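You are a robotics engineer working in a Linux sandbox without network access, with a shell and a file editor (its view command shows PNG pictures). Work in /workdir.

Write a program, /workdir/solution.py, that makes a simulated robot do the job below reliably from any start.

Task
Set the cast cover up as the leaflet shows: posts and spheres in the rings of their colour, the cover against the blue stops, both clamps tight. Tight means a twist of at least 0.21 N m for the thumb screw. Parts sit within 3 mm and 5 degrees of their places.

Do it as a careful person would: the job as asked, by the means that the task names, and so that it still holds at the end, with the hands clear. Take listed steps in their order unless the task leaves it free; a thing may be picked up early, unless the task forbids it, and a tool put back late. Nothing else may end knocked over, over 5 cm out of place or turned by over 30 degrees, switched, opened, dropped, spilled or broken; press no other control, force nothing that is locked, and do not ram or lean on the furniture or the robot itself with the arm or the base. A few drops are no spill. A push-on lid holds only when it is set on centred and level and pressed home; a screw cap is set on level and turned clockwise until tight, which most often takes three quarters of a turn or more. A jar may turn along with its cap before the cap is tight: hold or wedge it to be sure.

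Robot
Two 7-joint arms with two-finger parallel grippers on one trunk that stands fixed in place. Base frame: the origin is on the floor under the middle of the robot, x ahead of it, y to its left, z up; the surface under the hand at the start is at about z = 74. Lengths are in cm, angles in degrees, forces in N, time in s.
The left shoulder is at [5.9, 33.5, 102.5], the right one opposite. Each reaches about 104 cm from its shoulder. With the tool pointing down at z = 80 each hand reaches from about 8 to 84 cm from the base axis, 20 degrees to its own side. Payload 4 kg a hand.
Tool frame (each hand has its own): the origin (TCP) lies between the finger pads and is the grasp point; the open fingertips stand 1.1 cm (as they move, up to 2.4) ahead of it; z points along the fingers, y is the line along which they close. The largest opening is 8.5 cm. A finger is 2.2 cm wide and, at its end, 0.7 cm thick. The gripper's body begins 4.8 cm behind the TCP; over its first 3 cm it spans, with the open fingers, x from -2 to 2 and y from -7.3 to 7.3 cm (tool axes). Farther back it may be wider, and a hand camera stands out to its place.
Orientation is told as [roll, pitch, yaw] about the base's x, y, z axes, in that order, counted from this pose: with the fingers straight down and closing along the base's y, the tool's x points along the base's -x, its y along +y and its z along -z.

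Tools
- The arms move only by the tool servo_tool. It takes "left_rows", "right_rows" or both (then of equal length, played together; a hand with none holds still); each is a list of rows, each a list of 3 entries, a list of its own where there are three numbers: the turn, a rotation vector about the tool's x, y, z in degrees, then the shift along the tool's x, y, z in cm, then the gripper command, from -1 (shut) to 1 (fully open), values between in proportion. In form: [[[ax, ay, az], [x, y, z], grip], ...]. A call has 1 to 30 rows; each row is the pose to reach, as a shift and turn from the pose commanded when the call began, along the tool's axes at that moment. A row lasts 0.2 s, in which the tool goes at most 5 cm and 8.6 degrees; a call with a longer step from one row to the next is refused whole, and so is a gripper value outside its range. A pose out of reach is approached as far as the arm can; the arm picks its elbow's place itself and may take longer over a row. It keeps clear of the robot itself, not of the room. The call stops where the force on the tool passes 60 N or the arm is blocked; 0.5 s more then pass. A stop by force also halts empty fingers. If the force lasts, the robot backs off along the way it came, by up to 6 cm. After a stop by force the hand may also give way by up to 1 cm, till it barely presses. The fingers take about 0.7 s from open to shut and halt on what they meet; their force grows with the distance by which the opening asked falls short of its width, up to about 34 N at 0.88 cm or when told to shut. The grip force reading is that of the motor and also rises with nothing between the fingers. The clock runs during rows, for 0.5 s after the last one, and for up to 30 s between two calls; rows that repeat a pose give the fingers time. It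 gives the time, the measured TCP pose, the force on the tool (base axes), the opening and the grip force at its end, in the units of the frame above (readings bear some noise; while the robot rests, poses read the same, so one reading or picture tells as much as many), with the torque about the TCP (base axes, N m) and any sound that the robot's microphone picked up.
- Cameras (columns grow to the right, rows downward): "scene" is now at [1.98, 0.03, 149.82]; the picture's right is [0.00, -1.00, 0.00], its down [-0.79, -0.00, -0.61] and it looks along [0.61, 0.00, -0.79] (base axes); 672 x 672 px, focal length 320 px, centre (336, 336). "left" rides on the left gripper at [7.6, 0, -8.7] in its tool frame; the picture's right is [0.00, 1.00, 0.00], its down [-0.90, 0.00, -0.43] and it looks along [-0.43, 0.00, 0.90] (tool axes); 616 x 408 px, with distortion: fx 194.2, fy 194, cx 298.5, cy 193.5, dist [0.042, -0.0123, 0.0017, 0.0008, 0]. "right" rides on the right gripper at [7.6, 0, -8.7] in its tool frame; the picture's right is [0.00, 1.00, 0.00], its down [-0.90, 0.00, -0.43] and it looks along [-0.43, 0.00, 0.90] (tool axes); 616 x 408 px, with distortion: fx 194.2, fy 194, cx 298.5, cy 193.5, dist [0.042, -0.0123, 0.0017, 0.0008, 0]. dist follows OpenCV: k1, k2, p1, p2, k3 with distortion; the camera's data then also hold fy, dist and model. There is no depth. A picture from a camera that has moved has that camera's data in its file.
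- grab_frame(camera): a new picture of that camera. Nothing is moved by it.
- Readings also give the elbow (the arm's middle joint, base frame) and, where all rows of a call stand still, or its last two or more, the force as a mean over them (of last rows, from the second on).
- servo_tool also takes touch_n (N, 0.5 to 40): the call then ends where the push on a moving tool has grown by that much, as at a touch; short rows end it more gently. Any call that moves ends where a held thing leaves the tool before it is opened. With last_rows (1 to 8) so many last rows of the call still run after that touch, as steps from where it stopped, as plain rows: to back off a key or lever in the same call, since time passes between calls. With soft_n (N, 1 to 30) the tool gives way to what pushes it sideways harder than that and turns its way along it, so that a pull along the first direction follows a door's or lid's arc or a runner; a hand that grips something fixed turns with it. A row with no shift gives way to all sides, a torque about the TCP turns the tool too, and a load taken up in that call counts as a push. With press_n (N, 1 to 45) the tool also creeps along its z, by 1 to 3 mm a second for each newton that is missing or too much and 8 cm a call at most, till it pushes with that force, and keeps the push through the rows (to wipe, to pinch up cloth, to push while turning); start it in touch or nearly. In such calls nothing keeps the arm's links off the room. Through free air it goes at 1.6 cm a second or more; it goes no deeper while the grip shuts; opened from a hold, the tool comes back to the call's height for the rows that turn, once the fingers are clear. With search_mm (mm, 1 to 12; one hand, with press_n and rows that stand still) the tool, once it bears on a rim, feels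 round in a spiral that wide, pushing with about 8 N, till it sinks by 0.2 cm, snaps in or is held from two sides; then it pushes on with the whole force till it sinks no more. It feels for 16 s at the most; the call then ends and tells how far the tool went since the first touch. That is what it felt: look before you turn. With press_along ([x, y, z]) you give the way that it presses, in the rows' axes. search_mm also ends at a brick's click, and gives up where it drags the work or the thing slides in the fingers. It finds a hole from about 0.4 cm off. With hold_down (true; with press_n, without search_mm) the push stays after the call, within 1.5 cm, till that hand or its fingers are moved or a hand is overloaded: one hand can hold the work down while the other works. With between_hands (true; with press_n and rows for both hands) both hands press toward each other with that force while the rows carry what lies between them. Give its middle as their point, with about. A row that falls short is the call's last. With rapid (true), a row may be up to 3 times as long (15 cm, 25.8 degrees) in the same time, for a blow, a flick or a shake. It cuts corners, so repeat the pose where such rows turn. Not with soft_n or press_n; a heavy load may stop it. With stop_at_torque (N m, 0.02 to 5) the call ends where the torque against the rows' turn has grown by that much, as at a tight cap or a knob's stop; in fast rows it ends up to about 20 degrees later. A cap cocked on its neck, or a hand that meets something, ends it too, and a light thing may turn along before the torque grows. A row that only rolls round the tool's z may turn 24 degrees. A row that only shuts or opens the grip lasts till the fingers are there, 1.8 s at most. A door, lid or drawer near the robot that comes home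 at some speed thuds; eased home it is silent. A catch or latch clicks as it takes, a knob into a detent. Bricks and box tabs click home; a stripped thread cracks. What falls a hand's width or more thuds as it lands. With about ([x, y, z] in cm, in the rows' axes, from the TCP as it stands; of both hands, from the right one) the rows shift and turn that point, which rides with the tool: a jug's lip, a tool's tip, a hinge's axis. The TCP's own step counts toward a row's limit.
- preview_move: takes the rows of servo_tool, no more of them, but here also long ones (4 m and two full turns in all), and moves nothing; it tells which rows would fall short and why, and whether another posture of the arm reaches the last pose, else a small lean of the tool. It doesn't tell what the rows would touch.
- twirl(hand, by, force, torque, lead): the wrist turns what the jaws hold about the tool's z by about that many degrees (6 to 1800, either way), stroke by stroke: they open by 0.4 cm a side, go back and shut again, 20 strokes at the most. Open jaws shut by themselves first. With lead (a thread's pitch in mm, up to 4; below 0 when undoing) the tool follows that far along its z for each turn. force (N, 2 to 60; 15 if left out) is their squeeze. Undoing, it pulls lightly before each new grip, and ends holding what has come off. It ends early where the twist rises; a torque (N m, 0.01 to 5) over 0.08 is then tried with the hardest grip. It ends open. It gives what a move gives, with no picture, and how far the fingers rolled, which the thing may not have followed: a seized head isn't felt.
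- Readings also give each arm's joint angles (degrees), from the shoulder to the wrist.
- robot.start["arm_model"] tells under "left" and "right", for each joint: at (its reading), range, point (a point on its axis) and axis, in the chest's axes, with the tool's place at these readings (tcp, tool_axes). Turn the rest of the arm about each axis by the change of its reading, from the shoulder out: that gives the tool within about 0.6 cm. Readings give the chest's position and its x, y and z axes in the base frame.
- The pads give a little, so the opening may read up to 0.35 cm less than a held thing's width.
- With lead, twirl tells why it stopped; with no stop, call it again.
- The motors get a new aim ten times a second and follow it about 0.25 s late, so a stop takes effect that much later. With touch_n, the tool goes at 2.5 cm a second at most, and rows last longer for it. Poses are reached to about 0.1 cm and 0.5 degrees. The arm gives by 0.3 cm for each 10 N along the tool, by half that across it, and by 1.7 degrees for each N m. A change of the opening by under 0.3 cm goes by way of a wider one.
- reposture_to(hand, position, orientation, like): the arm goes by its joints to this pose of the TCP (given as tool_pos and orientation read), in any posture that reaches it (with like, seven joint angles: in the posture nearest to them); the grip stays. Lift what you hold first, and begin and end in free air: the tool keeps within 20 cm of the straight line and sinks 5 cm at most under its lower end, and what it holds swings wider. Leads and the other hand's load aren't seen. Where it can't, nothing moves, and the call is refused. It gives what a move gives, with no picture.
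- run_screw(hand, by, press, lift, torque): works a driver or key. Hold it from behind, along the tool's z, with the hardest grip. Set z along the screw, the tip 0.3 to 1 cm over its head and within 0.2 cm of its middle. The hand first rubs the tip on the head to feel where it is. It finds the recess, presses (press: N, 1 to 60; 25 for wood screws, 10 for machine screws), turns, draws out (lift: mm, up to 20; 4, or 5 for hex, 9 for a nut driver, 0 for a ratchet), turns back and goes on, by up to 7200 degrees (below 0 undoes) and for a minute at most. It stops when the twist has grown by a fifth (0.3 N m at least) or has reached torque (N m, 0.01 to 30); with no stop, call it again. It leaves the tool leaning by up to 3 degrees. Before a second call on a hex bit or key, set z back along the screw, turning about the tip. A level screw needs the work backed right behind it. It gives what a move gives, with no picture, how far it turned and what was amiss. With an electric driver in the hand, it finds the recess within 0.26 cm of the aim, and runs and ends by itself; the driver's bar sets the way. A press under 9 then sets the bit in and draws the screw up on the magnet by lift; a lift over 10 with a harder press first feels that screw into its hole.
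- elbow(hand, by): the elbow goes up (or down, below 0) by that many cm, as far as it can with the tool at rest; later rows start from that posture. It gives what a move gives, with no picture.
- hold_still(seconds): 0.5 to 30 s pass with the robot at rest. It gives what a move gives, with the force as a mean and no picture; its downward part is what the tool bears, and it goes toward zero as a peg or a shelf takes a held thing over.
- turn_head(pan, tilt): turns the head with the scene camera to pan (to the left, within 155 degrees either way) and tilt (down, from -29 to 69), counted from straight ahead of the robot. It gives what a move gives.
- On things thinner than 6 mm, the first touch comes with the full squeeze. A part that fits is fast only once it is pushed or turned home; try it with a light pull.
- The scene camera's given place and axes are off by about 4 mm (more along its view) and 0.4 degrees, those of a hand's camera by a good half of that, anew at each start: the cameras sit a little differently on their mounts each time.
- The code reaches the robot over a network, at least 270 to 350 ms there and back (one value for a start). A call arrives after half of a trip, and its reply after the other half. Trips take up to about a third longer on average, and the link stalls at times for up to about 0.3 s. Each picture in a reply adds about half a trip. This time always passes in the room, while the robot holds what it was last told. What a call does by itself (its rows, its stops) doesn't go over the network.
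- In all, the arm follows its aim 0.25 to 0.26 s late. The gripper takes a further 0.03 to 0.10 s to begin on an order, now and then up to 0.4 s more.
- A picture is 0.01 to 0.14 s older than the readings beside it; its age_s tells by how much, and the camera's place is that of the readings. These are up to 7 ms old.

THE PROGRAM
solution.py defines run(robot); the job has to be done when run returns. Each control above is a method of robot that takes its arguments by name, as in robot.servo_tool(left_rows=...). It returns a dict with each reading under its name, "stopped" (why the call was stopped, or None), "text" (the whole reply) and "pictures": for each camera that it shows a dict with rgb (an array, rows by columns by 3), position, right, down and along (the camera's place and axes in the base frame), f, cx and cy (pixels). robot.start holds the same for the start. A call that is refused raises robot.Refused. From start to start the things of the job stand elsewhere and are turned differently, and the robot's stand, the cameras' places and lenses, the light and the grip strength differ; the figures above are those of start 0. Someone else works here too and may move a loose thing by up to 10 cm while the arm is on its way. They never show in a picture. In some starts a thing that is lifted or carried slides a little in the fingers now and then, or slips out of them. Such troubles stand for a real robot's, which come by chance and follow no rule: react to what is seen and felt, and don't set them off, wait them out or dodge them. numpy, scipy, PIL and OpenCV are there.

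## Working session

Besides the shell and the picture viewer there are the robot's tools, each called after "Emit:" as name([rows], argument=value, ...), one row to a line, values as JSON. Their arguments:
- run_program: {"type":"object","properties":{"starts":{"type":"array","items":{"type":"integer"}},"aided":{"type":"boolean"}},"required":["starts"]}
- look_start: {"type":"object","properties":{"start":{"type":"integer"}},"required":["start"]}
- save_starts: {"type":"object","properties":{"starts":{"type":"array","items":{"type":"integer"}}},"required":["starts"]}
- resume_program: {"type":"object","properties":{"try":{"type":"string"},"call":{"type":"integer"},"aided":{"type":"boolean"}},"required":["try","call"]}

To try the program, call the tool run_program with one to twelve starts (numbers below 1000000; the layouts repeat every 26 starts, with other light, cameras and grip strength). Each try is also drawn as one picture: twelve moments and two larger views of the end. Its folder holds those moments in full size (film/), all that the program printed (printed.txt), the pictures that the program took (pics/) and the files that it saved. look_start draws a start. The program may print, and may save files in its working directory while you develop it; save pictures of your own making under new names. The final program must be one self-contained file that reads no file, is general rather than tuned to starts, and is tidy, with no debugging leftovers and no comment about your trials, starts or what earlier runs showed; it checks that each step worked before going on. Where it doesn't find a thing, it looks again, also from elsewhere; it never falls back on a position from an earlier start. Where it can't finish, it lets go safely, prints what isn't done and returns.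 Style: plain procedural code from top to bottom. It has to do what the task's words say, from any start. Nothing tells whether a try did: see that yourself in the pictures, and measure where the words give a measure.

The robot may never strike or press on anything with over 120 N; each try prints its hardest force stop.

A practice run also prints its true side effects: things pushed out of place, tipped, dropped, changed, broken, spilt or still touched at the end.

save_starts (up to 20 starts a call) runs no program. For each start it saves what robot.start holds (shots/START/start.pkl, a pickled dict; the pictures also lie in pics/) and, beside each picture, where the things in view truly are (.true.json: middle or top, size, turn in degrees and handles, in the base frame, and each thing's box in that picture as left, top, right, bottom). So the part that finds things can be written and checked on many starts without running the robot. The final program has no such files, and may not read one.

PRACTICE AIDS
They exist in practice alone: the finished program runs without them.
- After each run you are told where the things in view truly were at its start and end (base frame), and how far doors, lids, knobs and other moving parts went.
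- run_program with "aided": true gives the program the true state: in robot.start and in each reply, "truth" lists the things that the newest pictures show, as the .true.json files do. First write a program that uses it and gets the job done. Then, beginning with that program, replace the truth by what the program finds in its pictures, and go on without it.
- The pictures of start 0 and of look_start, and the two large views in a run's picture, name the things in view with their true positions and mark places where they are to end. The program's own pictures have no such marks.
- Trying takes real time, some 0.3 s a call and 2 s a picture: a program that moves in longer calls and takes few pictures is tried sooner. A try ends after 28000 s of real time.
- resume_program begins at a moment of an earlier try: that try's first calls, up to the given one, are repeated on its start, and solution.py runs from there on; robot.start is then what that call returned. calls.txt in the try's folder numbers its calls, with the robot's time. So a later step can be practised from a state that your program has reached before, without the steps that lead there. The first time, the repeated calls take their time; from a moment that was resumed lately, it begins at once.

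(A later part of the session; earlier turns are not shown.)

Emit:
run_program(starts=[0], aided=true)

```text
start 0: the program ran to its end; ended at 34 s after 27 calls; force stops 0; side effects: none; picture: runs/004_start0/film.png
truly, at the start (base frame, cm): standoff middle [54.0, 39.7, 75.9], turned -21.0 degrees; rest button middle [54.7, 27.7, 75.0], turned 126.0 degrees; standoff middle [38.7, -13.0, 75.9], turned -129.0 degrees; rest button middle [33.2, 17.0, 75.0], turned 31.0 degrees; standoff middle [37.0, 13.0, 75.9], turned 115.0 degrees; rest button middle [67.2, -1.7, 74.8], turned -90.0 degrees; stop post middle [65.8, 35.3, 77.1], turned 79.0 degrees; stop post middle [51.2, 24.5, 77.8], turned -90.0 degrees; stop post middle [54.8, 21.9, 77.1], turned -65.0 degrees; datum sphere middle [37.5, -21.5, 77.3], turned -101.0 degrees; datum sphere middle [45.4, -37.7, 78.0], turned -90.0 degrees; datum sphere middle [47.7, -19.4, 77.3], turned 29.0 degrees; datum sphere middle [57.0, -34.9, 75.4], turned 44.0 degrees; cast gearbox cover middle [65.6, 23.9, 75.7], turned -98.0 degrees; heel pillar middle [60.5, -21.2, 77.3], turned 76.0 degrees; clamp strap middle [52.4, 1.2, 76.2], turned 164.0 degrees
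truly, at the end (base frame, cm): standoff middle [54.0, 39.7, 75.9], turned -21.0 degrees; standoff middle [38.7, -13.0, 75.9], turned -129.0 degrees; rest button middle [33.2, 17.0, 75.0], turned 31.0 degrees; standoff middle [37.0, 13.0, 75.9], turned 115.0 degrees; stop post middle [65.8, 35.3, 77.1], turned 79.0 degrees; stop post middle [51.2, 24.5, 77.8], turned -90.0 degrees; datum sphere middle [37.5, -21.5, 77.3], turned -101.0 degrees; datum sphere middle [45.4, -37.7, 78.0], turned -90.0 degrees; datum sphere middle [47.7, -19.4, 77.3], turned 29.0 degrees; datum sphere middle [57.0, -34.9, 75.4], turned 44.0 degrees; cast gearbox cover middle [65.6, 23.9, 75.7], turned -98.0 degrees; heel pillar middle [60.5, -21.2, 77.3], turned 76.0 degrees; clamp strap middle [52.4, 1.2, 76.2], turned 164.0 degrees; heel pillar middle [38.7, -37.0, 77.3], turned 49.0 degrees; clamp strap middle [52.4, -8.1, 76.2], turned -54.0 degrees; thumb screw middle [69.3, -33.1, 75.4], turned 41.0 degrees
ientation', 'right_wrist_force', 'right_torque', 'right_width', 'right_gripper_force', 'right_joint angles', 'right_elbow', "right joints allow a turn about the tool's z of", 'chest position', 'chest axes', 'head pan, tilt', 'truth', 'pictures']) dict_keys([])
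1.3110597133636475
 t 3.0 left [54.62, 9.99, 102.96] [0.3, -29.8, -0.3] F [-0.2, 0.0, -0.8] T [-0.01, 0.01, 0.02] w 8.51 0.1 J [4.2, 21.6, -41.9, 96.9, 44.8, 51.3, 114.7] None
 t 4.8 left [72.3, 6.35, 93.34] [-0.3, -35.1, 0.3] F [0.2, 0.4, 1.0] T [-0.02, 0.08, -0.04] w 8.51 0.0 J [12.3, 45.5, -30.8, 76.9, 60.3, 44.0, 111.7] None
 t 7.5 left [72.21, -7.18, 93.07] [-0.2, -35.3, 0.3] F [-0.8, 0.3, -0.6] T [-0.02, 0.0, 0.0] w 8.51 0.0 J [28.0, 55.2, -29.4, 56.2, 58.7, 56.0, 111.8] None
 t 10.1 left [71.82, -7.15, 83.83] [0.4, -34.9, -0.5] F [-0.2, -0.2, 0.5] T [-0.03, -0.01, 0.03] w 8.51 0.1 J [28.6, 60.6, -26.2, 61.8, 64.5, 48.0, 103.0] None
 t 12.3 left [71.72, 5.87, 83.45] [-0.3, -35.0, 0.3] F [0.5, -0.6, 0.0] T [0.03, -0.04, 0.02] w 8.51 0.0 J [17.2, 51.7, -22.0, 82.5, 70.3, 33.8, 96.9] None
 t 14.9 left [52.42, -0.07, 95.18] [-0.2, 0.2, -0.2] F [0.4, 0.4, 0.9] T [0.03, 0.01, 0.0] w 8.51 0.0 J [14.7, 46.9, -45.4, 65.5, 31.7, 79.4, 124.4] None
 t 16.9 left [52.1, 0.12, 85.21] [0.1, -0.1, 0.3] F [0.6, -0.2, 0.5] T [-0.03, 0.02, 0.01] w 8.51 0.0 J [14.1, 52.6, -43.6, 75.1, 36.8, 66.4, 118.9] None
 t 19.3 left [51.88, 19.9, 95.35] [0.0, -0.1, 0.2] F [1.1, -0.4, -0.2] T [-0.01, 0.02, -0.02] w 8.51 0.1 J [-14.6, 36.9, -51.5, 87.0, 29.9, 70.5, 138.4] None
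 t 21.1 left [65.98, 24.03, 85.79] [0.0, 0.1, -0.3] F [-0.7, 0.0, -0.6] T [-0.01, 0.04, -0.01] w 8.51 0.0 J [-10.1, 57.1, -44.2, 63.6, 37.8, 72.7, 149.6] None
 t 23.1 left [53.97, 24.22, 86.04] [0.0, -0.2, -0.2] F [0.0, -0.2, -0.7] T [-0.02, 0.01, 0.02] w 8.51 0.1 J [-17.1, 44.4, -46.5, 92.7, 36.5, 58.9, 139.5] None
 t 25.6 left [35.94, 15.27, 82.14] [0.1, 0.0, 0.1] F [0.2, 1.0, -0.1] T [0.04, 0.01, 0.03] w 8.51 0.0 J [-1.1, 34.7, -44.1, 121.6, 39.3, 39.0, 109.9] None
 t 28.3 right [71.98, -33.05, 86.06] [0.0, 0.2, 0.0] F [-0.2, 0.5, 1.0] T [-0.06, 0.03, 0.0] w 8.52 0.3 J [-12.8, 63.3, -41.2, 45.5, 36.5, 80.7, 164.4] None
 t 31.0 right [60.24, -29.87, 85.44] [0.0, 0.0, 0.0] F [-0.1, 0.1, -0.4] T [-0.01, 0.0, -0.01] w 8.52 0.0 J [-19.3, 49.7, -42.9, 80.5, 35.4, 63.7, 150.8] None
 t 33.3 right [41.68, -27.98, 86.5] [-0.1, -0.3, -0.1] F [-0.2, 0.1, -0.1] T [0.01, -0.04, -0.02] w 8.52 0.0 J [-27.0, 30.7, -48.5, 116.9, 32.3, 46.2, 139.3] None
36.95807123184204
```

```bash
cd /workdir; ls runs/004_start0 runs/004_start0/*/; head -c 3500 runs/004_start0/printed.txt; cat runs/004_start0/calls.txt | head
```

```text
runs/004_start0:
calls.txt
film
film.png
pics
printed.txt
solution.py

runs/004_start0/film/:
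00_0s.png
01_5s.png
02_5s.png
03_10s.png
04_15s.png
05_15s.png
06_21s.png
07_21s.png
08_28s.png
09_34s.png
10_34s.png
11_34s.png

runs/004_start0/pics/:
000_left.json
000_left.png
000_right.json
000_right.png
000_scene.json
000_scene.png
004_left.json
004_left.png
007_left.json
007_left.png
010_left.json
010_left.png
012_left.json
012_left.png
014_left.json
014_left.png
017_left.json
017_left.png
021_left.json
021_left.png
023_left.json
023_left.png
025_left.json
025_left.png
028_right.json
028_right.png
030_right.json
030_right.png
032_right.json
032_right.png
clock: 1.3
left_tool_pos: [50.71, 19.55, 99.68]
left_orientation: [0.0, 0.0, 0.0]
left_wrist_force: [-0.8, 0.3, -1.0]
left_torque: [0.01, 0.01, 0.0]
left_width: 8.51
left_gripper_force: 0.0
left_joint angles: [-13.0, 31.7, -48.6, 84.2, 24.1, 75.0, 142.4]
left_elbow: [26.85, 38.55, 138.3]
right_tool_pos: [47.98, -35.07, 105.13]
right_orientation: [0.2, -0.1, 0.0]
right_wrist_force: [1.1, 0.6, -0.5]
right_torque: [-0.07, 0.02, -0.01]
right_width: 8.52
right_gripper_force: 0.1
right_joint angles: [-40.3, 24.3, -55.7, 85.8, 20.0, 80.4, 163.7]
right_elbow: [18.18, -44.5, 140.95]
right joints allow a turn about the tool's z of: [360.0, -50.0]
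chest position: [-0.0, -0.01, 102.47]
chest axes: [[1.0, 0.0, 0.0], [0.0, 1.0, 0.0], [0.0, 0.0, 1.0]]
head pan, tilt: [0.2, 52.1]
dict_keys(['stopped', 'text', 'clock', 'left_tool_pos', 'left_orientation', 'left_wrist_force', 'left_torque', 'left_width', 'left_gripper_force', 'left_joint angles', 'left_elbow', 'right_tool_pos', 'right_orientation', 'right_wrist_force', 'right_torque', 'right_width', 'right_gripper_force', 'right_joint angles', 'right_elbow', "right joints allow a turn about the tool's z of", 'chest position', 'chest axes', 'head pan, tilt', 'truth', 'pictures']) dict_keys([])
1.3110597133636475
 t 3.0 left [54.62, 9.99, 102.96] [0.3, -29.8, -0.3] F [-0.2, 0.0, -0.8] T [-0.01, 0.01, 0.02] w 8.51 0.1 J [4.2, 21.6, -41.9, 96.9, 44.8, 51.3, 114.7] None
 t 4.8 left [72.3, 6.35, 93.34] [-0.3, -35.1, 0.3] F [0.2, 0.4, 1.0] T [-0.02, 0.08, -0.04] w 8.51 0.0 J [12.3, 45.5, -30.8, 76.9, 60.3, 44.0, 111.7] None
 t 7.5 left [72.21, -7.18, 93.07] [-0.2, -35.3, 0.3] F [-0.8, 0.3, -0.6] T [-0.02, 0.0, 0.0] w 8.51 0.0 J [28.0, 55.2, -29.4, 56.2, 58.7, 56.0, 111.8] None
 t 10.1 left [71.82, -7.15, 83.83] [0.4, -34.9, -0.5] F [-0.2, -0.2, 0.5] T [-0.03, -0.01, 0.03] w 8.51 0.1 J [28.6, 60.6, -26.2, 61.8, 64.5, 48.0, 103.0] None
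 t 12.3 left [71.72, 5.87, 83.45] [-0.3, -35.0, 0.3] F [0.5, -0.6, 0.0] T [0.03, -0.04, 0.02] w 8.51 0.0 J [17.2, 51.7, -22.0, 82.5, 70.3, 33.8, 96.9] None
 t 14.9 left [52.42, -0.07, 95.18] [-0.2, 0.2, -0.2] F [0.4, 0.4, 0.9] T [0.03, 0.01, 0.0] w 8.51 0.0 J [14.7, 46.9, -45.4, 65.5, 31.7, 79.4, 124.4] None
 t 16.9 left [52.1, 0.12, 85.21] [0.1, -0.1, 0.3] F [0.6, -0.2, 0.5] T [-0.03, 0.02, 0.01] w 8.51 0.0 J [14.1, 52.6, -43.6, 75.1, 36.8, 66.4, 118.9] None
 t 19.3 left [51.88, 19.9, 95.35] [0.0, -0.1, 0.2] F [1.1, -0.4, -0.2] T [-0.01, 0.02, -0.02] w 8.51 0.1 J [-14.6, 36.9, -51.5, 87.0, 29.9, 70.5, 138.4] None
 t 21.1 left [65.98, 24.03, 85.79] [0.0, 0.1, -0.3] F [-0.7, 0.0, -0.6] T [-0.01, 0.04, -0.01] w 8.51 0.0 J [-10.1, 57.1, -44.2, 63.6, 37.8, 72.7, 149.6] None
 t 23.1 left [53.97, 24.22, 86.04] [0.0, -0.2, -0.2] F [0.0, -0.2, -0.7] T [-0.02, 0.01, 0.02] w 8.51 0.1 J [-17.1, 44.4, -46.5, 92.7, 36.5, 58.9, 139.5] None
 t 25.6 left [35.94, 15.27, 82.14] [0.1, 0.0, 0.1] F [0.2, 1.0, -0.1] T [0.04, 0.01, 0.03] w 8.51 0.0 J [-1.1, 34.7, -44.1, 121.6, 39.3, 39.0, 109.9] None
 t 28.3 right [71.98, -33.05, 86.06] [0.0, 0.2, 0.0] F [-0.2, 0.5, 1.0] T [-0.06, 0.03, 0.0] w 8.52 0.3 J [-12.8, 63.3, -41.2, 45.5, 36.5, 80.7, 164.4] None
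 t 31.0 right [60.24, -29.87, 85.44] [0.0, 0.0, 0.0] F [-0.1, 0.1, -0.4] T [-0.01, 0.0, -0.01] w 8.52 0.0 J [-19.3, 49.7, -42.9, 80.5, 35.4, 63.7, 150.8] None
 t 33.3 right [41.68, -27.98, 86.5] [-0.1, -0.3, -0.1] F [-0.2, 0.1, -0.1] T [0.01, -0.04, -0.02] w 8.52 0.0 J [-27.0, 30.7, -48.5, 116.9, 32.3, 46.2, 139.3] None
36.95807123184204
1 1.3 s servo_tool
2 3.0 s servo_tool
3 4.8 s servo_tool
4 5.1 s grab_frame
5 7.5 s servo_tool
6 7.8 s grab_frame
7 10.1 s servo_tool
8 10.4 s grab_frame
9 12.3 s servo_tool
10 12.6 s grab_frame
```

View /workdir/runs/004_start0/film.png

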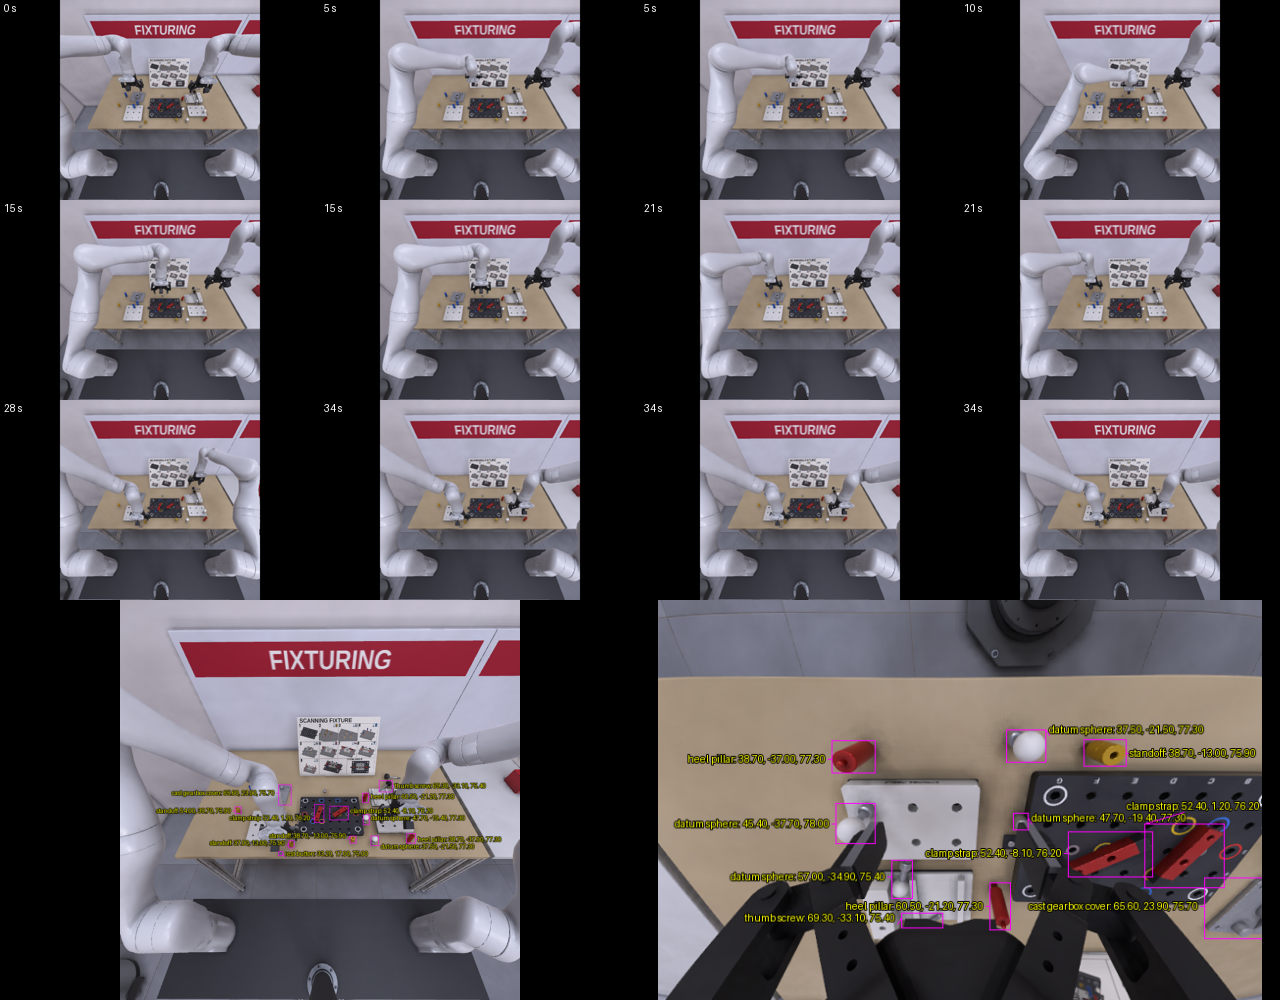

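```bash
cd /workdir; cat > mont.py <<'E'
import sys
from PIL import Image, ImageDraw
# usage: mont.py out cols scale rot files...
out,cols,sc,rot=sys.argv[1],int(sys.argv[2]),float(sys.argv[3]),int(sys.argv[4])
fs=sys.argv[5:]
ims=[Image.open(f).convert('RGB').rotate(rot) for f in fs]
w=int(max(i.width for i in ims)*sc);h=int(max(i.height for i in ims)*sc)
o=Image.new('RGB',(w*cols,h*((len(ims)+cols-1)//cols)))
for k,i in enumerate(ims):
    i=i.resize((int(i.width*sc),int(i.height*sc)),Image.LANCZOS)
    ImageDraw.Draw(i).text((3,3),fs[k].split('/')[-1],fill=(255,255,0))
    o.paste(i,(k%cols*w,k//cols*h))
o.save(out)
E
cd runs/004_start0/pics; python3 ../../../mont.py ../../../v/a.png 2 1.6 180 004_left.png 007_left.png 012_left.png 010_left.png; python3 ../../../mont.py ../../../v/b.png 2 1.6 180 017_left.png 021_left.png 023_left.png 025_left.png;  python3 ../../../mont.py ../../../v/c.png 2 1.6 180 014_left.png 028_right.png 030_right.png 032_right.png
```

```text
(no output)
```

View /workdir/v/a.png

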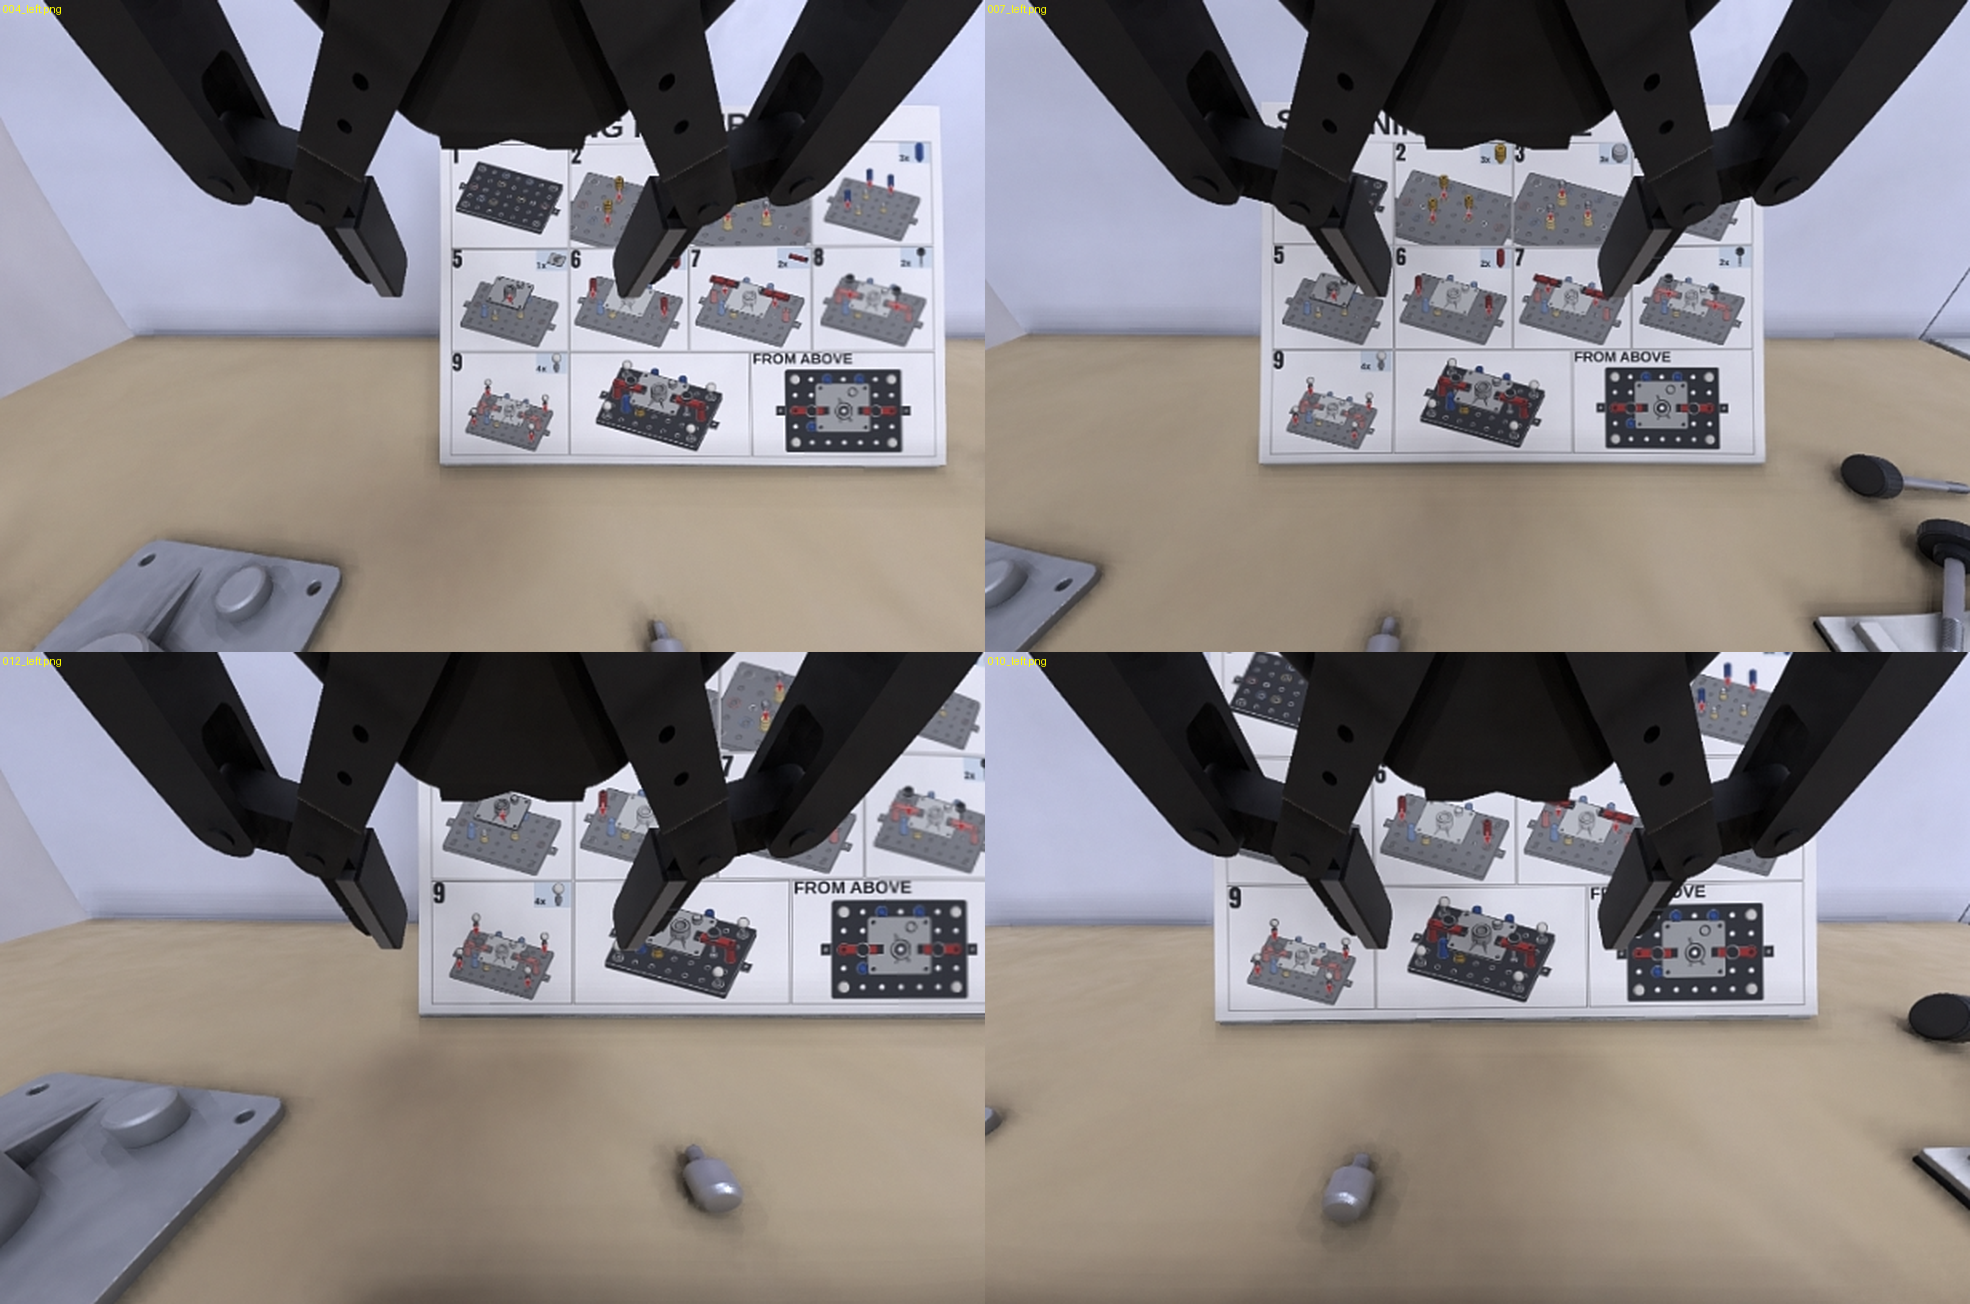

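View /workdir/v/b.png

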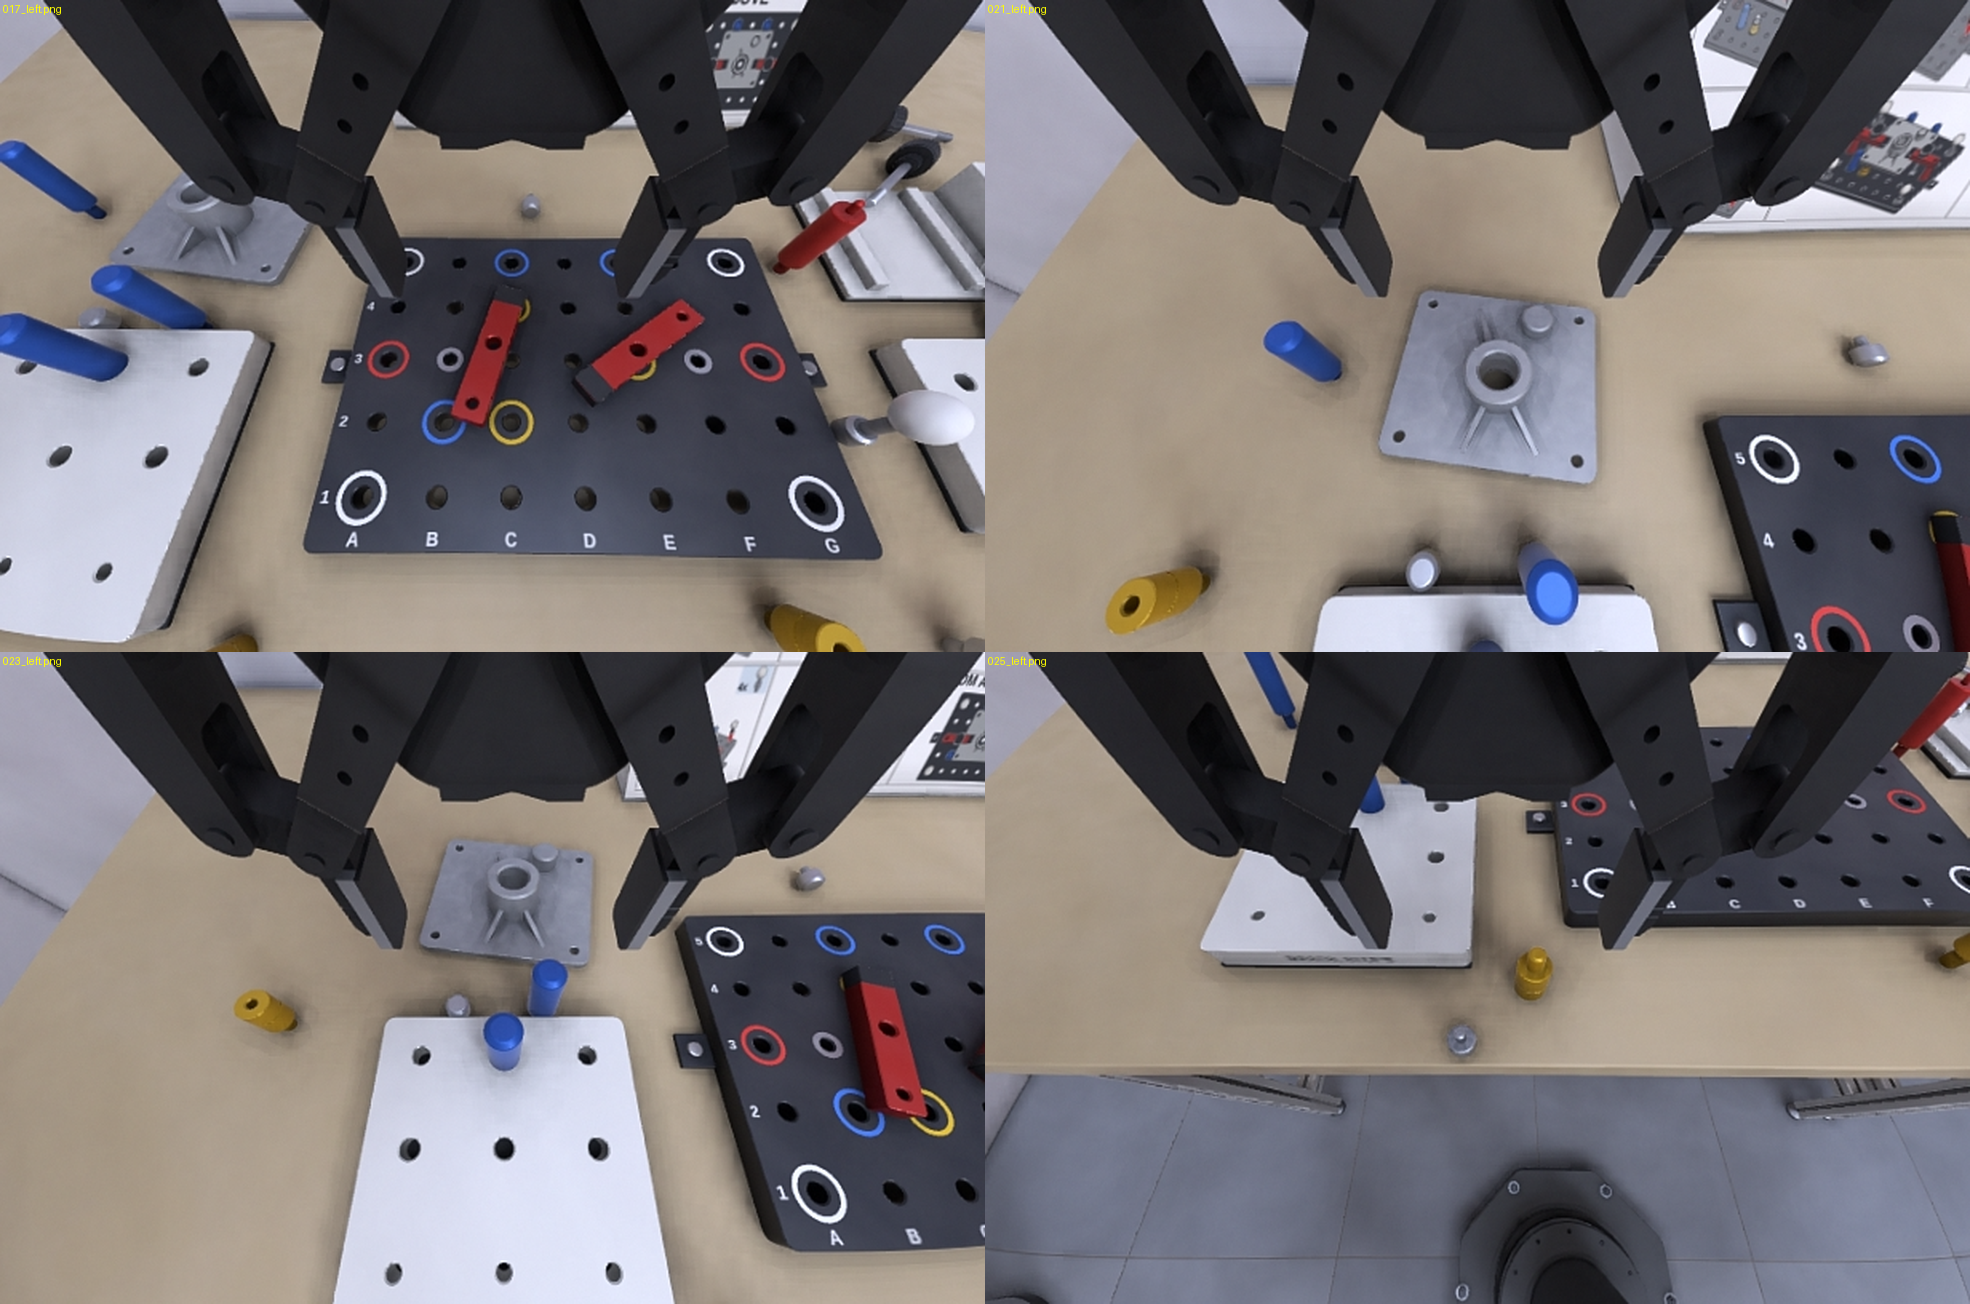

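View /workdir/v/c.png

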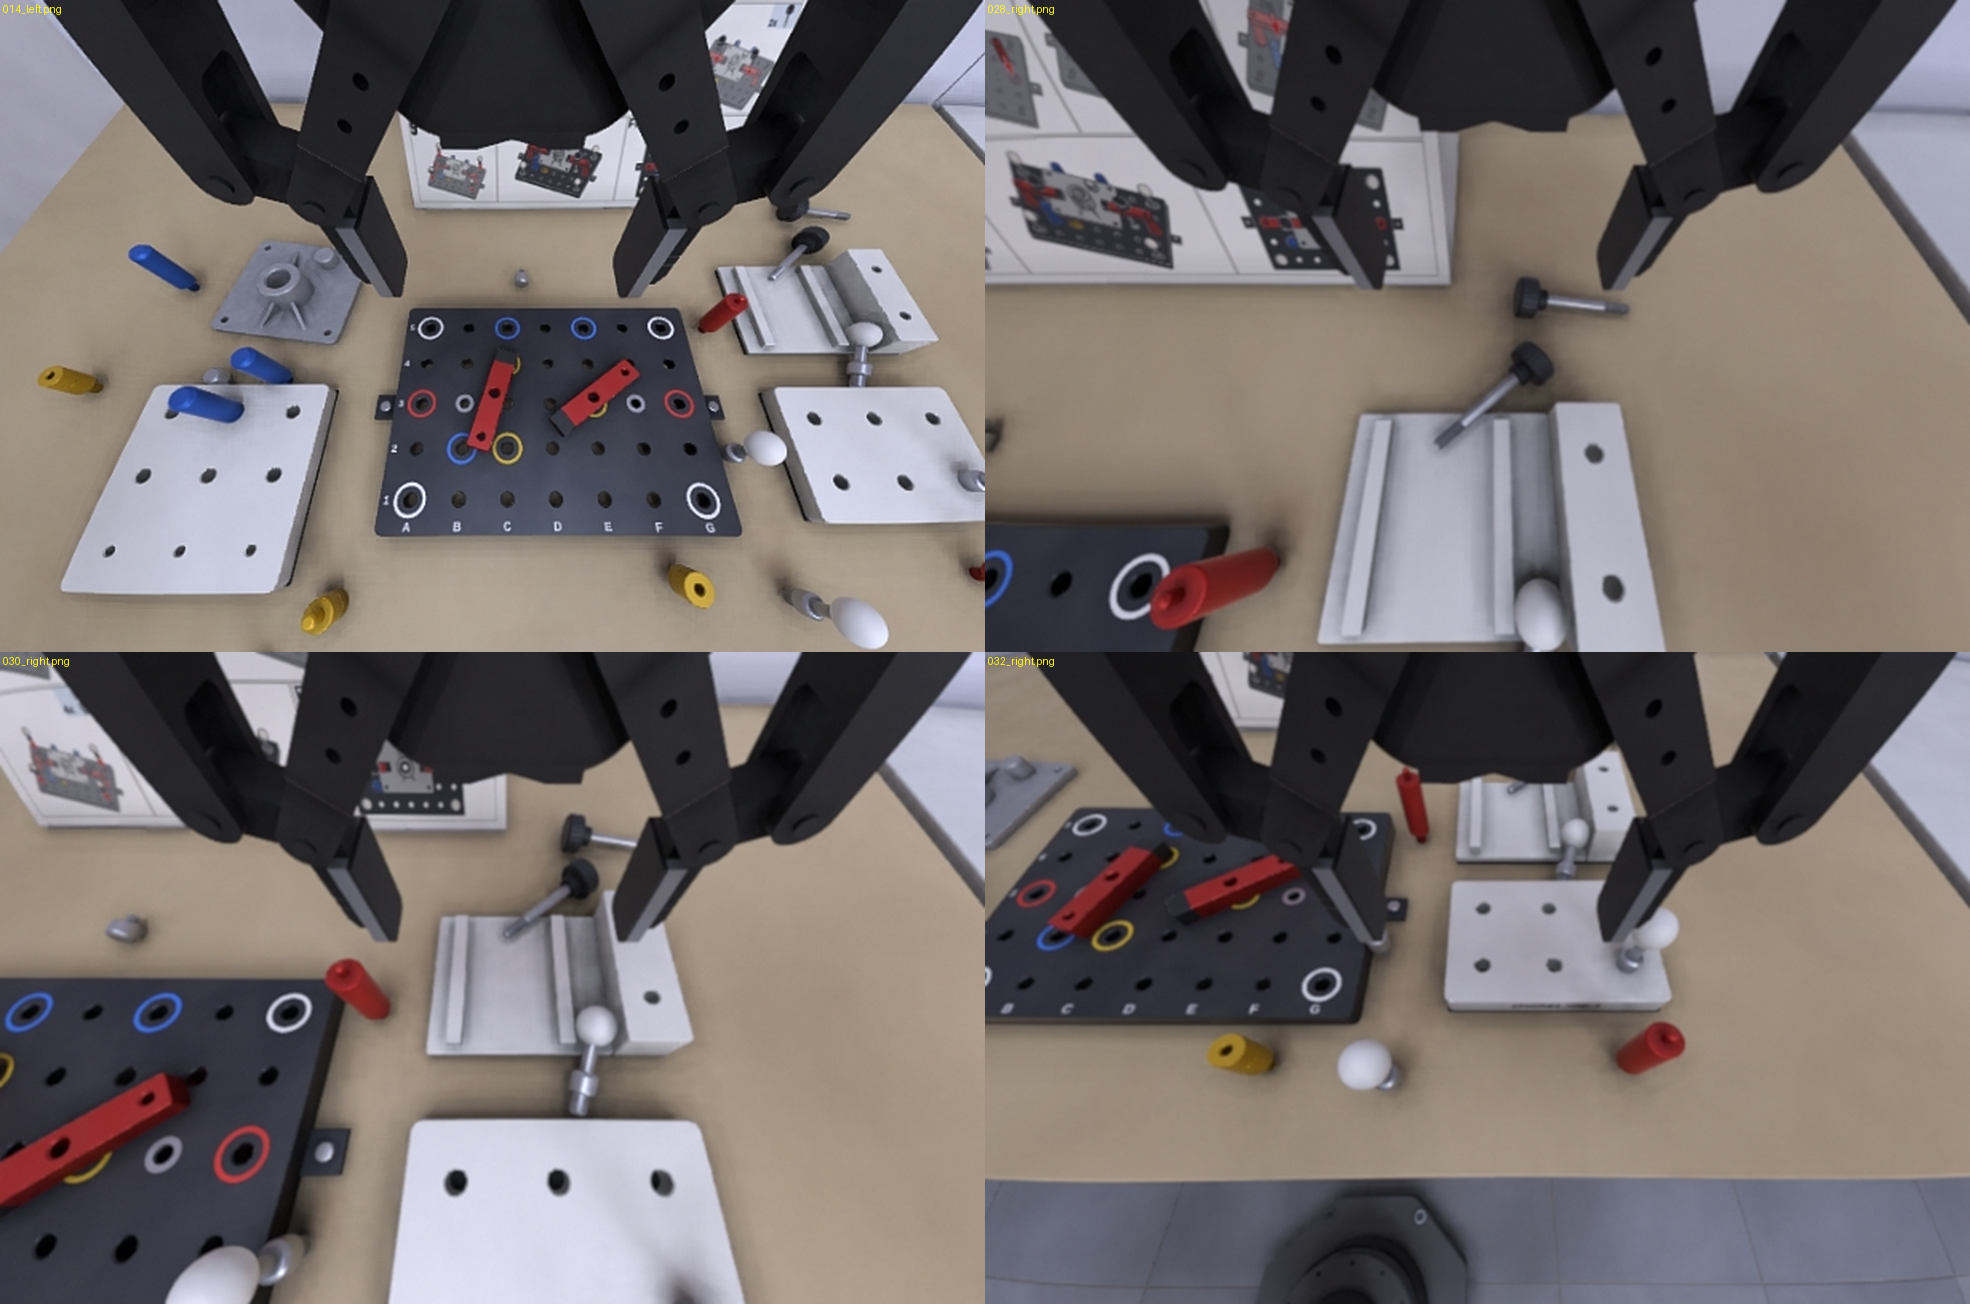

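```bash
cd /workdir; cat > lib0.py <<'E'
import numpy as np, cv2, pickle, time
from scipy.spatial.transform import Rotation as Rot
R0=np.diag([-1.,1.,-1.])
S={}
def ori(rpy): return Rot.from_euler('xyz',rpy,degrees=True).as_matrix()@R0
def note(r):
    S['r']=r; return r
def pose(h):
    r=S['r']; return np.array(r[h+'_tool_pos'],float),ori(r[h+'_orientation'])
def rows_to(h,p,R,g,step=4.5,turn=8.):
    p0,Ra=S['c'+h]
    d=Ra.T@(np.array(p,float)-p0); w=Rot.from_matrix(Ra.T@R).as_rotvec(degrees=True)
    n=int(max(1,np.ceil(np.linalg.norm(d)/step),np.ceil(np.linalg.norm(w)/turn)))
    return [[(w*k/n).tolist(),(d*k/n).tolist(),g] for k in range(1,n+1)]
def move(h,p,R,g=None,step=4.5,turn=8.,hold=0,**kw):
    if g is None: g=S.get('g'+h,1.0)
    S['g'+h]=g
    while True:
        rows=rows_to(h,p,R,g,step,turn); rows+=[rows[-1]]*hold
        r=note(S['robot'].servo_tool(**{h+'_rows':rows[:30]},**kw))
        p0,Ra=S['c'+h]; l=rows[:30][-1]
        S['c'+h]=(p0+Ra@l[1],Ra@Rot.from_rotvec(l[0],degrees=True).as_matrix())
        if r['stopped']: S['c'+h]=pose(h)
        if len(rows)<=30 or r['stopped']: return r
def grip(h,w):
    g=float(np.clip(w/8.5*2-1,-1,1)); S['g'+h]=g
    return note(S['robot'].servo_tool(**{h+'_rows':[[[0,0,0],[0,0,0],g]]}))
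def pic(c):
    r=note(S['robot'].grab_frame(camera=c)) if 0 else S['robot'].grab_frame(camera=c)
    S['rp']=r
    return r['pictures'][c]
def init(robot):
    S['robot']=robot; note(robot.start)
    for h in ('left','right'): S['c'+h]=pose(h)
def still(t=0.5): return note(S['robot'].hold_still(seconds=t))
def show(h,tag=''):
    r=S['r']; print(tag,'t',r['clock'],h,r[h+'_tool_pos'],r[h+'_orientation'],'F',r[h+'_wrist_force'],'T',r[h+'_torque'],'w',r[h+'_width'],r[h+'_gripper_force'],'J',r[h+'_joint angles'],r['stopped'])
E
cat > e1.py <<'E'
def run(robot):
    init(robot)
    r=move('right',[48,-35,105],ori([0,0,0]))
    r=move('left',[55,10,103],ori([0,-30,0]));show('left')
    for i in range(3): still(); show('left','  s')
    for y,z in [(6,106),(-3,106),(-12,106),(-12,96),(-3,96),(6,96),(6,87),(-3,87),(-12,87)]:
        x=83+(z-87)*0.27
        r=move('left',[x,y,z],ori([0,-50,0]),touch_n=5);show('left',str((x,y,z))); 
        if r['stopped']: print(r['text']); break
        pic('left')
    print(S['rp']['text']); print(S['rp'].keys()); print({k:v for k,v in S['rp']['pictures']['left'].items() if k!='rgb'})
    r=move('left',[70,-3,97],ori([0,-40,0]));show('left')
    for p in [(52,0,95),(52,0,90),(52.2,0,90),(52.2,0.1,90),(52.2,0.1,89.9),(40,30,90),(65,20,90)]:
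        r=move('left',p,ori([0,0,0]));show('left',str(p))
        for i in range(2): still(); show('left','  s')
    print(robot.preview_move(left_rows=[[[0,0,0],[-60,0,0],1]])['text'])
    print(robot.preview_move(left_rows=[[[0,0,170],[0,0,0],1]]))
E
cat lib0.py e1.py > solution.py; python3 - <<'E'
import json,numpy as np
# leaflet corners from scene picture
c=json.load(open('shots/0/pics/000_scene.json'))
for u,v in [(302,295),(428,294)]:
    d=np.array(c['along'])+np.array(c['right'])*(u-336)/c['f']+np.array(c['down'])*(v-336)/c['f']
    print(np.array(c['position'])+d*(74-c['position'][2])/d[2])
for u,v in [(297.5,197),(438,196)]:
    d=np.array(c['along'])+np.array(c['right'])*(u-336)/c['f']+np.array(c['down'])*(v-336)/c['f']
    print([ (np.array(c['position'])+d*(z-c['position'][2])/d[2]).round(1) for z in (98,102,106)])
E
```

```text
[78.3236855  11.65094244 74.        ]
[ 78.95012683 -30.43942169  74.        ]
[array([96.9, 12.3, 98. ]), array([ 89.6,  11.4, 102. ]), array([ 82.3,  10.4, 106. ])]
[array([ 97.7, -31.3,  98. ]), array([ 90.3, -28.9, 102. ]), array([ 82.9, -26.5, 106. ])]
```

```bash
cd /workdir; python3 - <<'E'
s=open('e1.py').read()
s=s.replace("[(6,106),(-3,106),(-12,106),(-12,96),(-3,96),(6,96),(6,87),(-3,87),(-12,87)]","[(1,101),(-19,101),(-19,92),(1,92),(1,83),(-9,83),(-22,83)]")
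s=s.replace("x=83+(z-87)*0.27","x=78.5+(z-74)*0.4-4.0").replace("ori([0,-50,0]),touch_n=5","ori([0,-45,0]),hold=2")
s=s.replace("r=move('right',[48,-35,105]","r=move('right',[40,-50,105]")
open('e1.py','w').write(s)
E
cat lib0.py e1.py > solution.py
```

```text
(no output)
```

Emit:
run_program(starts=[0])

```text
start 0: the program ran to its end; ended at 60 s after 43 calls; force stops 0; side effects: none; picture: runs/005_start0/film.png
truly, at the start (base frame, cm): standoff middle [54.0, 39.7, 75.9], turned -21.0 degrees; rest button middle [54.7, 27.7, 75.0], turned 126.0 degrees; standoff middle [38.7, -13.0, 75.9], turned -129.0 degrees; rest button middle [33.2, 17.0, 75.0], turned 31.0 degrees; standoff middle [37.0, 13.0, 75.9], turned 115.0 degrees; rest button middle [67.2, -1.7, 74.8], turned -90.0 degrees; stop post middle [65.8, 35.3, 77.1], turned 79.0 degrees; stop post middle [51.2, 24.5, 77.8], turned -90.0 degrees; stop post middle [54.8, 21.9, 77.1], turned -65.0 degrees; datum sphere middle [37.5, -21.5, 77.3], turned -101.0 degrees; datum sphere middle [45.4, -37.7, 78.0], turned -90.0 degrees; datum sphere middle [47.7, -19.4, 77.3], turned 29.0 degrees; datum sphere middle [57.0, -34.9, 75.4], turned 44.0 degrees; cast gearbox cover middle [65.6, 23.9, 75.7], turned -98.0 degrees; heel pillar middle [60.5, -21.2, 77.3], turned 76.0 degrees; clamp strap middle [52.4, 1.2, 76.2], turned 164.0 degrees
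truly, at the end (base frame, cm): standoff middle [54.0, 39.7, 75.9], turned -21.0 degrees; standoff middle [38.7, -13.0, 75.9], turned -129.0 degrees; rest button middle [33.2, 17.0, 75.0], turned 31.0 degrees; standoff middle [37.0, 13.0, 75.9], turned 115.0 degrees; rest button middle [67.2, -1.7, 74.8], turned -90.0 degrees; stop post middle [65.8, 35.3, 77.1], turned 79.0 degrees; stop post middle [51.2, 24.5, 77.8], turned -90.0 degrees; stop post middle [54.8, 21.9, 77.1], turned -65.0 degrees; datum sphere middle [37.5, -21.5, 77.3], turned -101.0 degrees; datum sphere middle [45.4, -37.7, 78.0], turned -90.0 degrees; datum sphere middle [47.7, -19.4, 77.3], turned 29.0 degrees; datum sphere middle [57.0, -34.9, 75.4], turned 44.0 degrees; cast gearbox cover middle [65.6, 23.9, 75.7], turned -98.0 degrees; heel pillar middle [60.5, -21.2, 77.3], turned 76.0 degrees; clamp strap middle [52.4, 1.2, 76.2], turned 164.0 degrees; heel pillar middle [38.7, -37.0, 77.3], turned 49.0 degrees
, 10.84, 89.78] [-0.2, -0.4, 0.0] F [-0.5, -0.5, -0.3] T [-0.01, -0.03, 0.0] w 8.51 0.0 J [3.4, 40.8, -38.4, 85.4, 27.2, 62.9, 132.6] None
  s t 44.8 left [52.08, 10.84, 89.78] [-0.2, -0.4, 0.0] F [0.2, -0.3, -0.1] T [0.01, -0.01, -0.04] w 8.51 0.1 J [3.4, 40.8, -38.4, 85.4, 27.2, 62.9, 132.6] None
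  s t 46.1 left [52.08, 10.84, 89.78] [-0.2, -0.4, 0.0] F [0.0, -0.2, -0.1] T [-0.02, 0.01, 0.0] w 8.51 0.1 J [3.4, 40.8, -38.4, 85.4, 27.2, 62.9, 132.6] None
(52.2, 0.1, 89.9) t 47.1 left [52.08, 10.84, 89.78] [-0.2, -0.4, 0.0] F [0.2, -0.2, 0.2] T [0.01, 0.01, 0.01] w 8.51 0.1 J [3.4, 40.8, -38.4, 85.4, 27.2, 62.9, 132.6] None
  s t 48.4 left [52.08, 10.84, 89.78] [-0.2, -0.4, 0.0] F [-0.8, 0.9, 0.0] T [-0.01, -0.02, -0.04] w 8.51 0.0 J [3.4, 40.8, -38.4, 85.4, 27.2, 62.9, 132.6] None
  s t 49.7 left [52.08, 10.84, 89.78] [-0.2, -0.4, 0.0] F [-0.3, 0.4, 0.5] T [0.03, 0.01, -0.02] w 8.51 0.1 J [3.4, 40.8, -38.4, 85.4, 27.2, 62.9, 132.6] None
(40, 30, 90) t 52.1 left [40.11, 40.94, 89.83] [-0.4, -0.5, 0.0] F [-0.1, 1.0, 0.4] T [-0.04, 0.02, 0.02] w 8.51 0.0 J [-52.4, 25.8, -51.8, 116.0, 26.1, 49.9, 166.2] None
  s t 53.5 left [40.13, 40.87, 89.83] [-0.2, -0.4, 0.0] F [-0.5, -0.4, 0.1] T [0.01, 0.01, -0.02] w 8.51 0.0 J [-51.9, 25.8, -51.6, 115.9, 26.1, 50.0, 165.9] None
  s t 54.8 left [40.13, 40.87, 89.83] [-0.2, -0.4, 0.0] F [-0.6, -0.4, -0.2] T [0.0, 0.03, -0.03] w 8.51 0.0 J [-51.9, 25.8, -51.6, 115.9, 26.1, 50.0, 165.9] None
(65, 20, 90) t 56.8 left [65.09, 30.67, 89.86] [-0.2, 0.0, 0.1] F [0.1, -0.7, -0.9] T [0.01, 0.0, 0.02] w 8.51 0.1 J [-16.4, 51.7, -42.0, 65.0, 32.9, 74.5, 157.4] None
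  s t 58.1 left [65.08, 30.67, 89.93] [-0.2, -0.4, 0.1] F [-0.3, 0.8, 0.4] T [-0.02, -0.01, -0.02] w 8.51 0.1 J [-16.6, 51.5, -42.1, 65.5, 33.0, 73.9, 157.3] None
  s t 59.4 left [65.08, 30.67, 89.93] [-0.2, -0.4, 0.0] F [-0.6, 0.4, -0.7] T [-0.02, 0.01, 0.02] w 8.51 0.0 J [-16.6, 51.5, -42.1, 65.5, 33.0, 73.9, 157.3] None
left hand would fall short: row 1 (row 1: joint 7 at its end (1 is at the shoulder); short by 47.7 cm and 0.0 degrees; no clear posture reaches the last pose from here)
{'stopped': None, 'text': 'left hand would fall short: row 1 (row 1: joint 7 at its end (1 is at the shoulder); short by 0.2 cm and 132.0 degrees; another posture of the arm reaches the last pose)', 'left hand would fall short': 'row 1 (row 1: joint 7 at its end (1 is at the shoulder); short by 0.2 cm and 132.0 degrees; another posture of the arm reaches the last pose)', 'pictures': {}}
```

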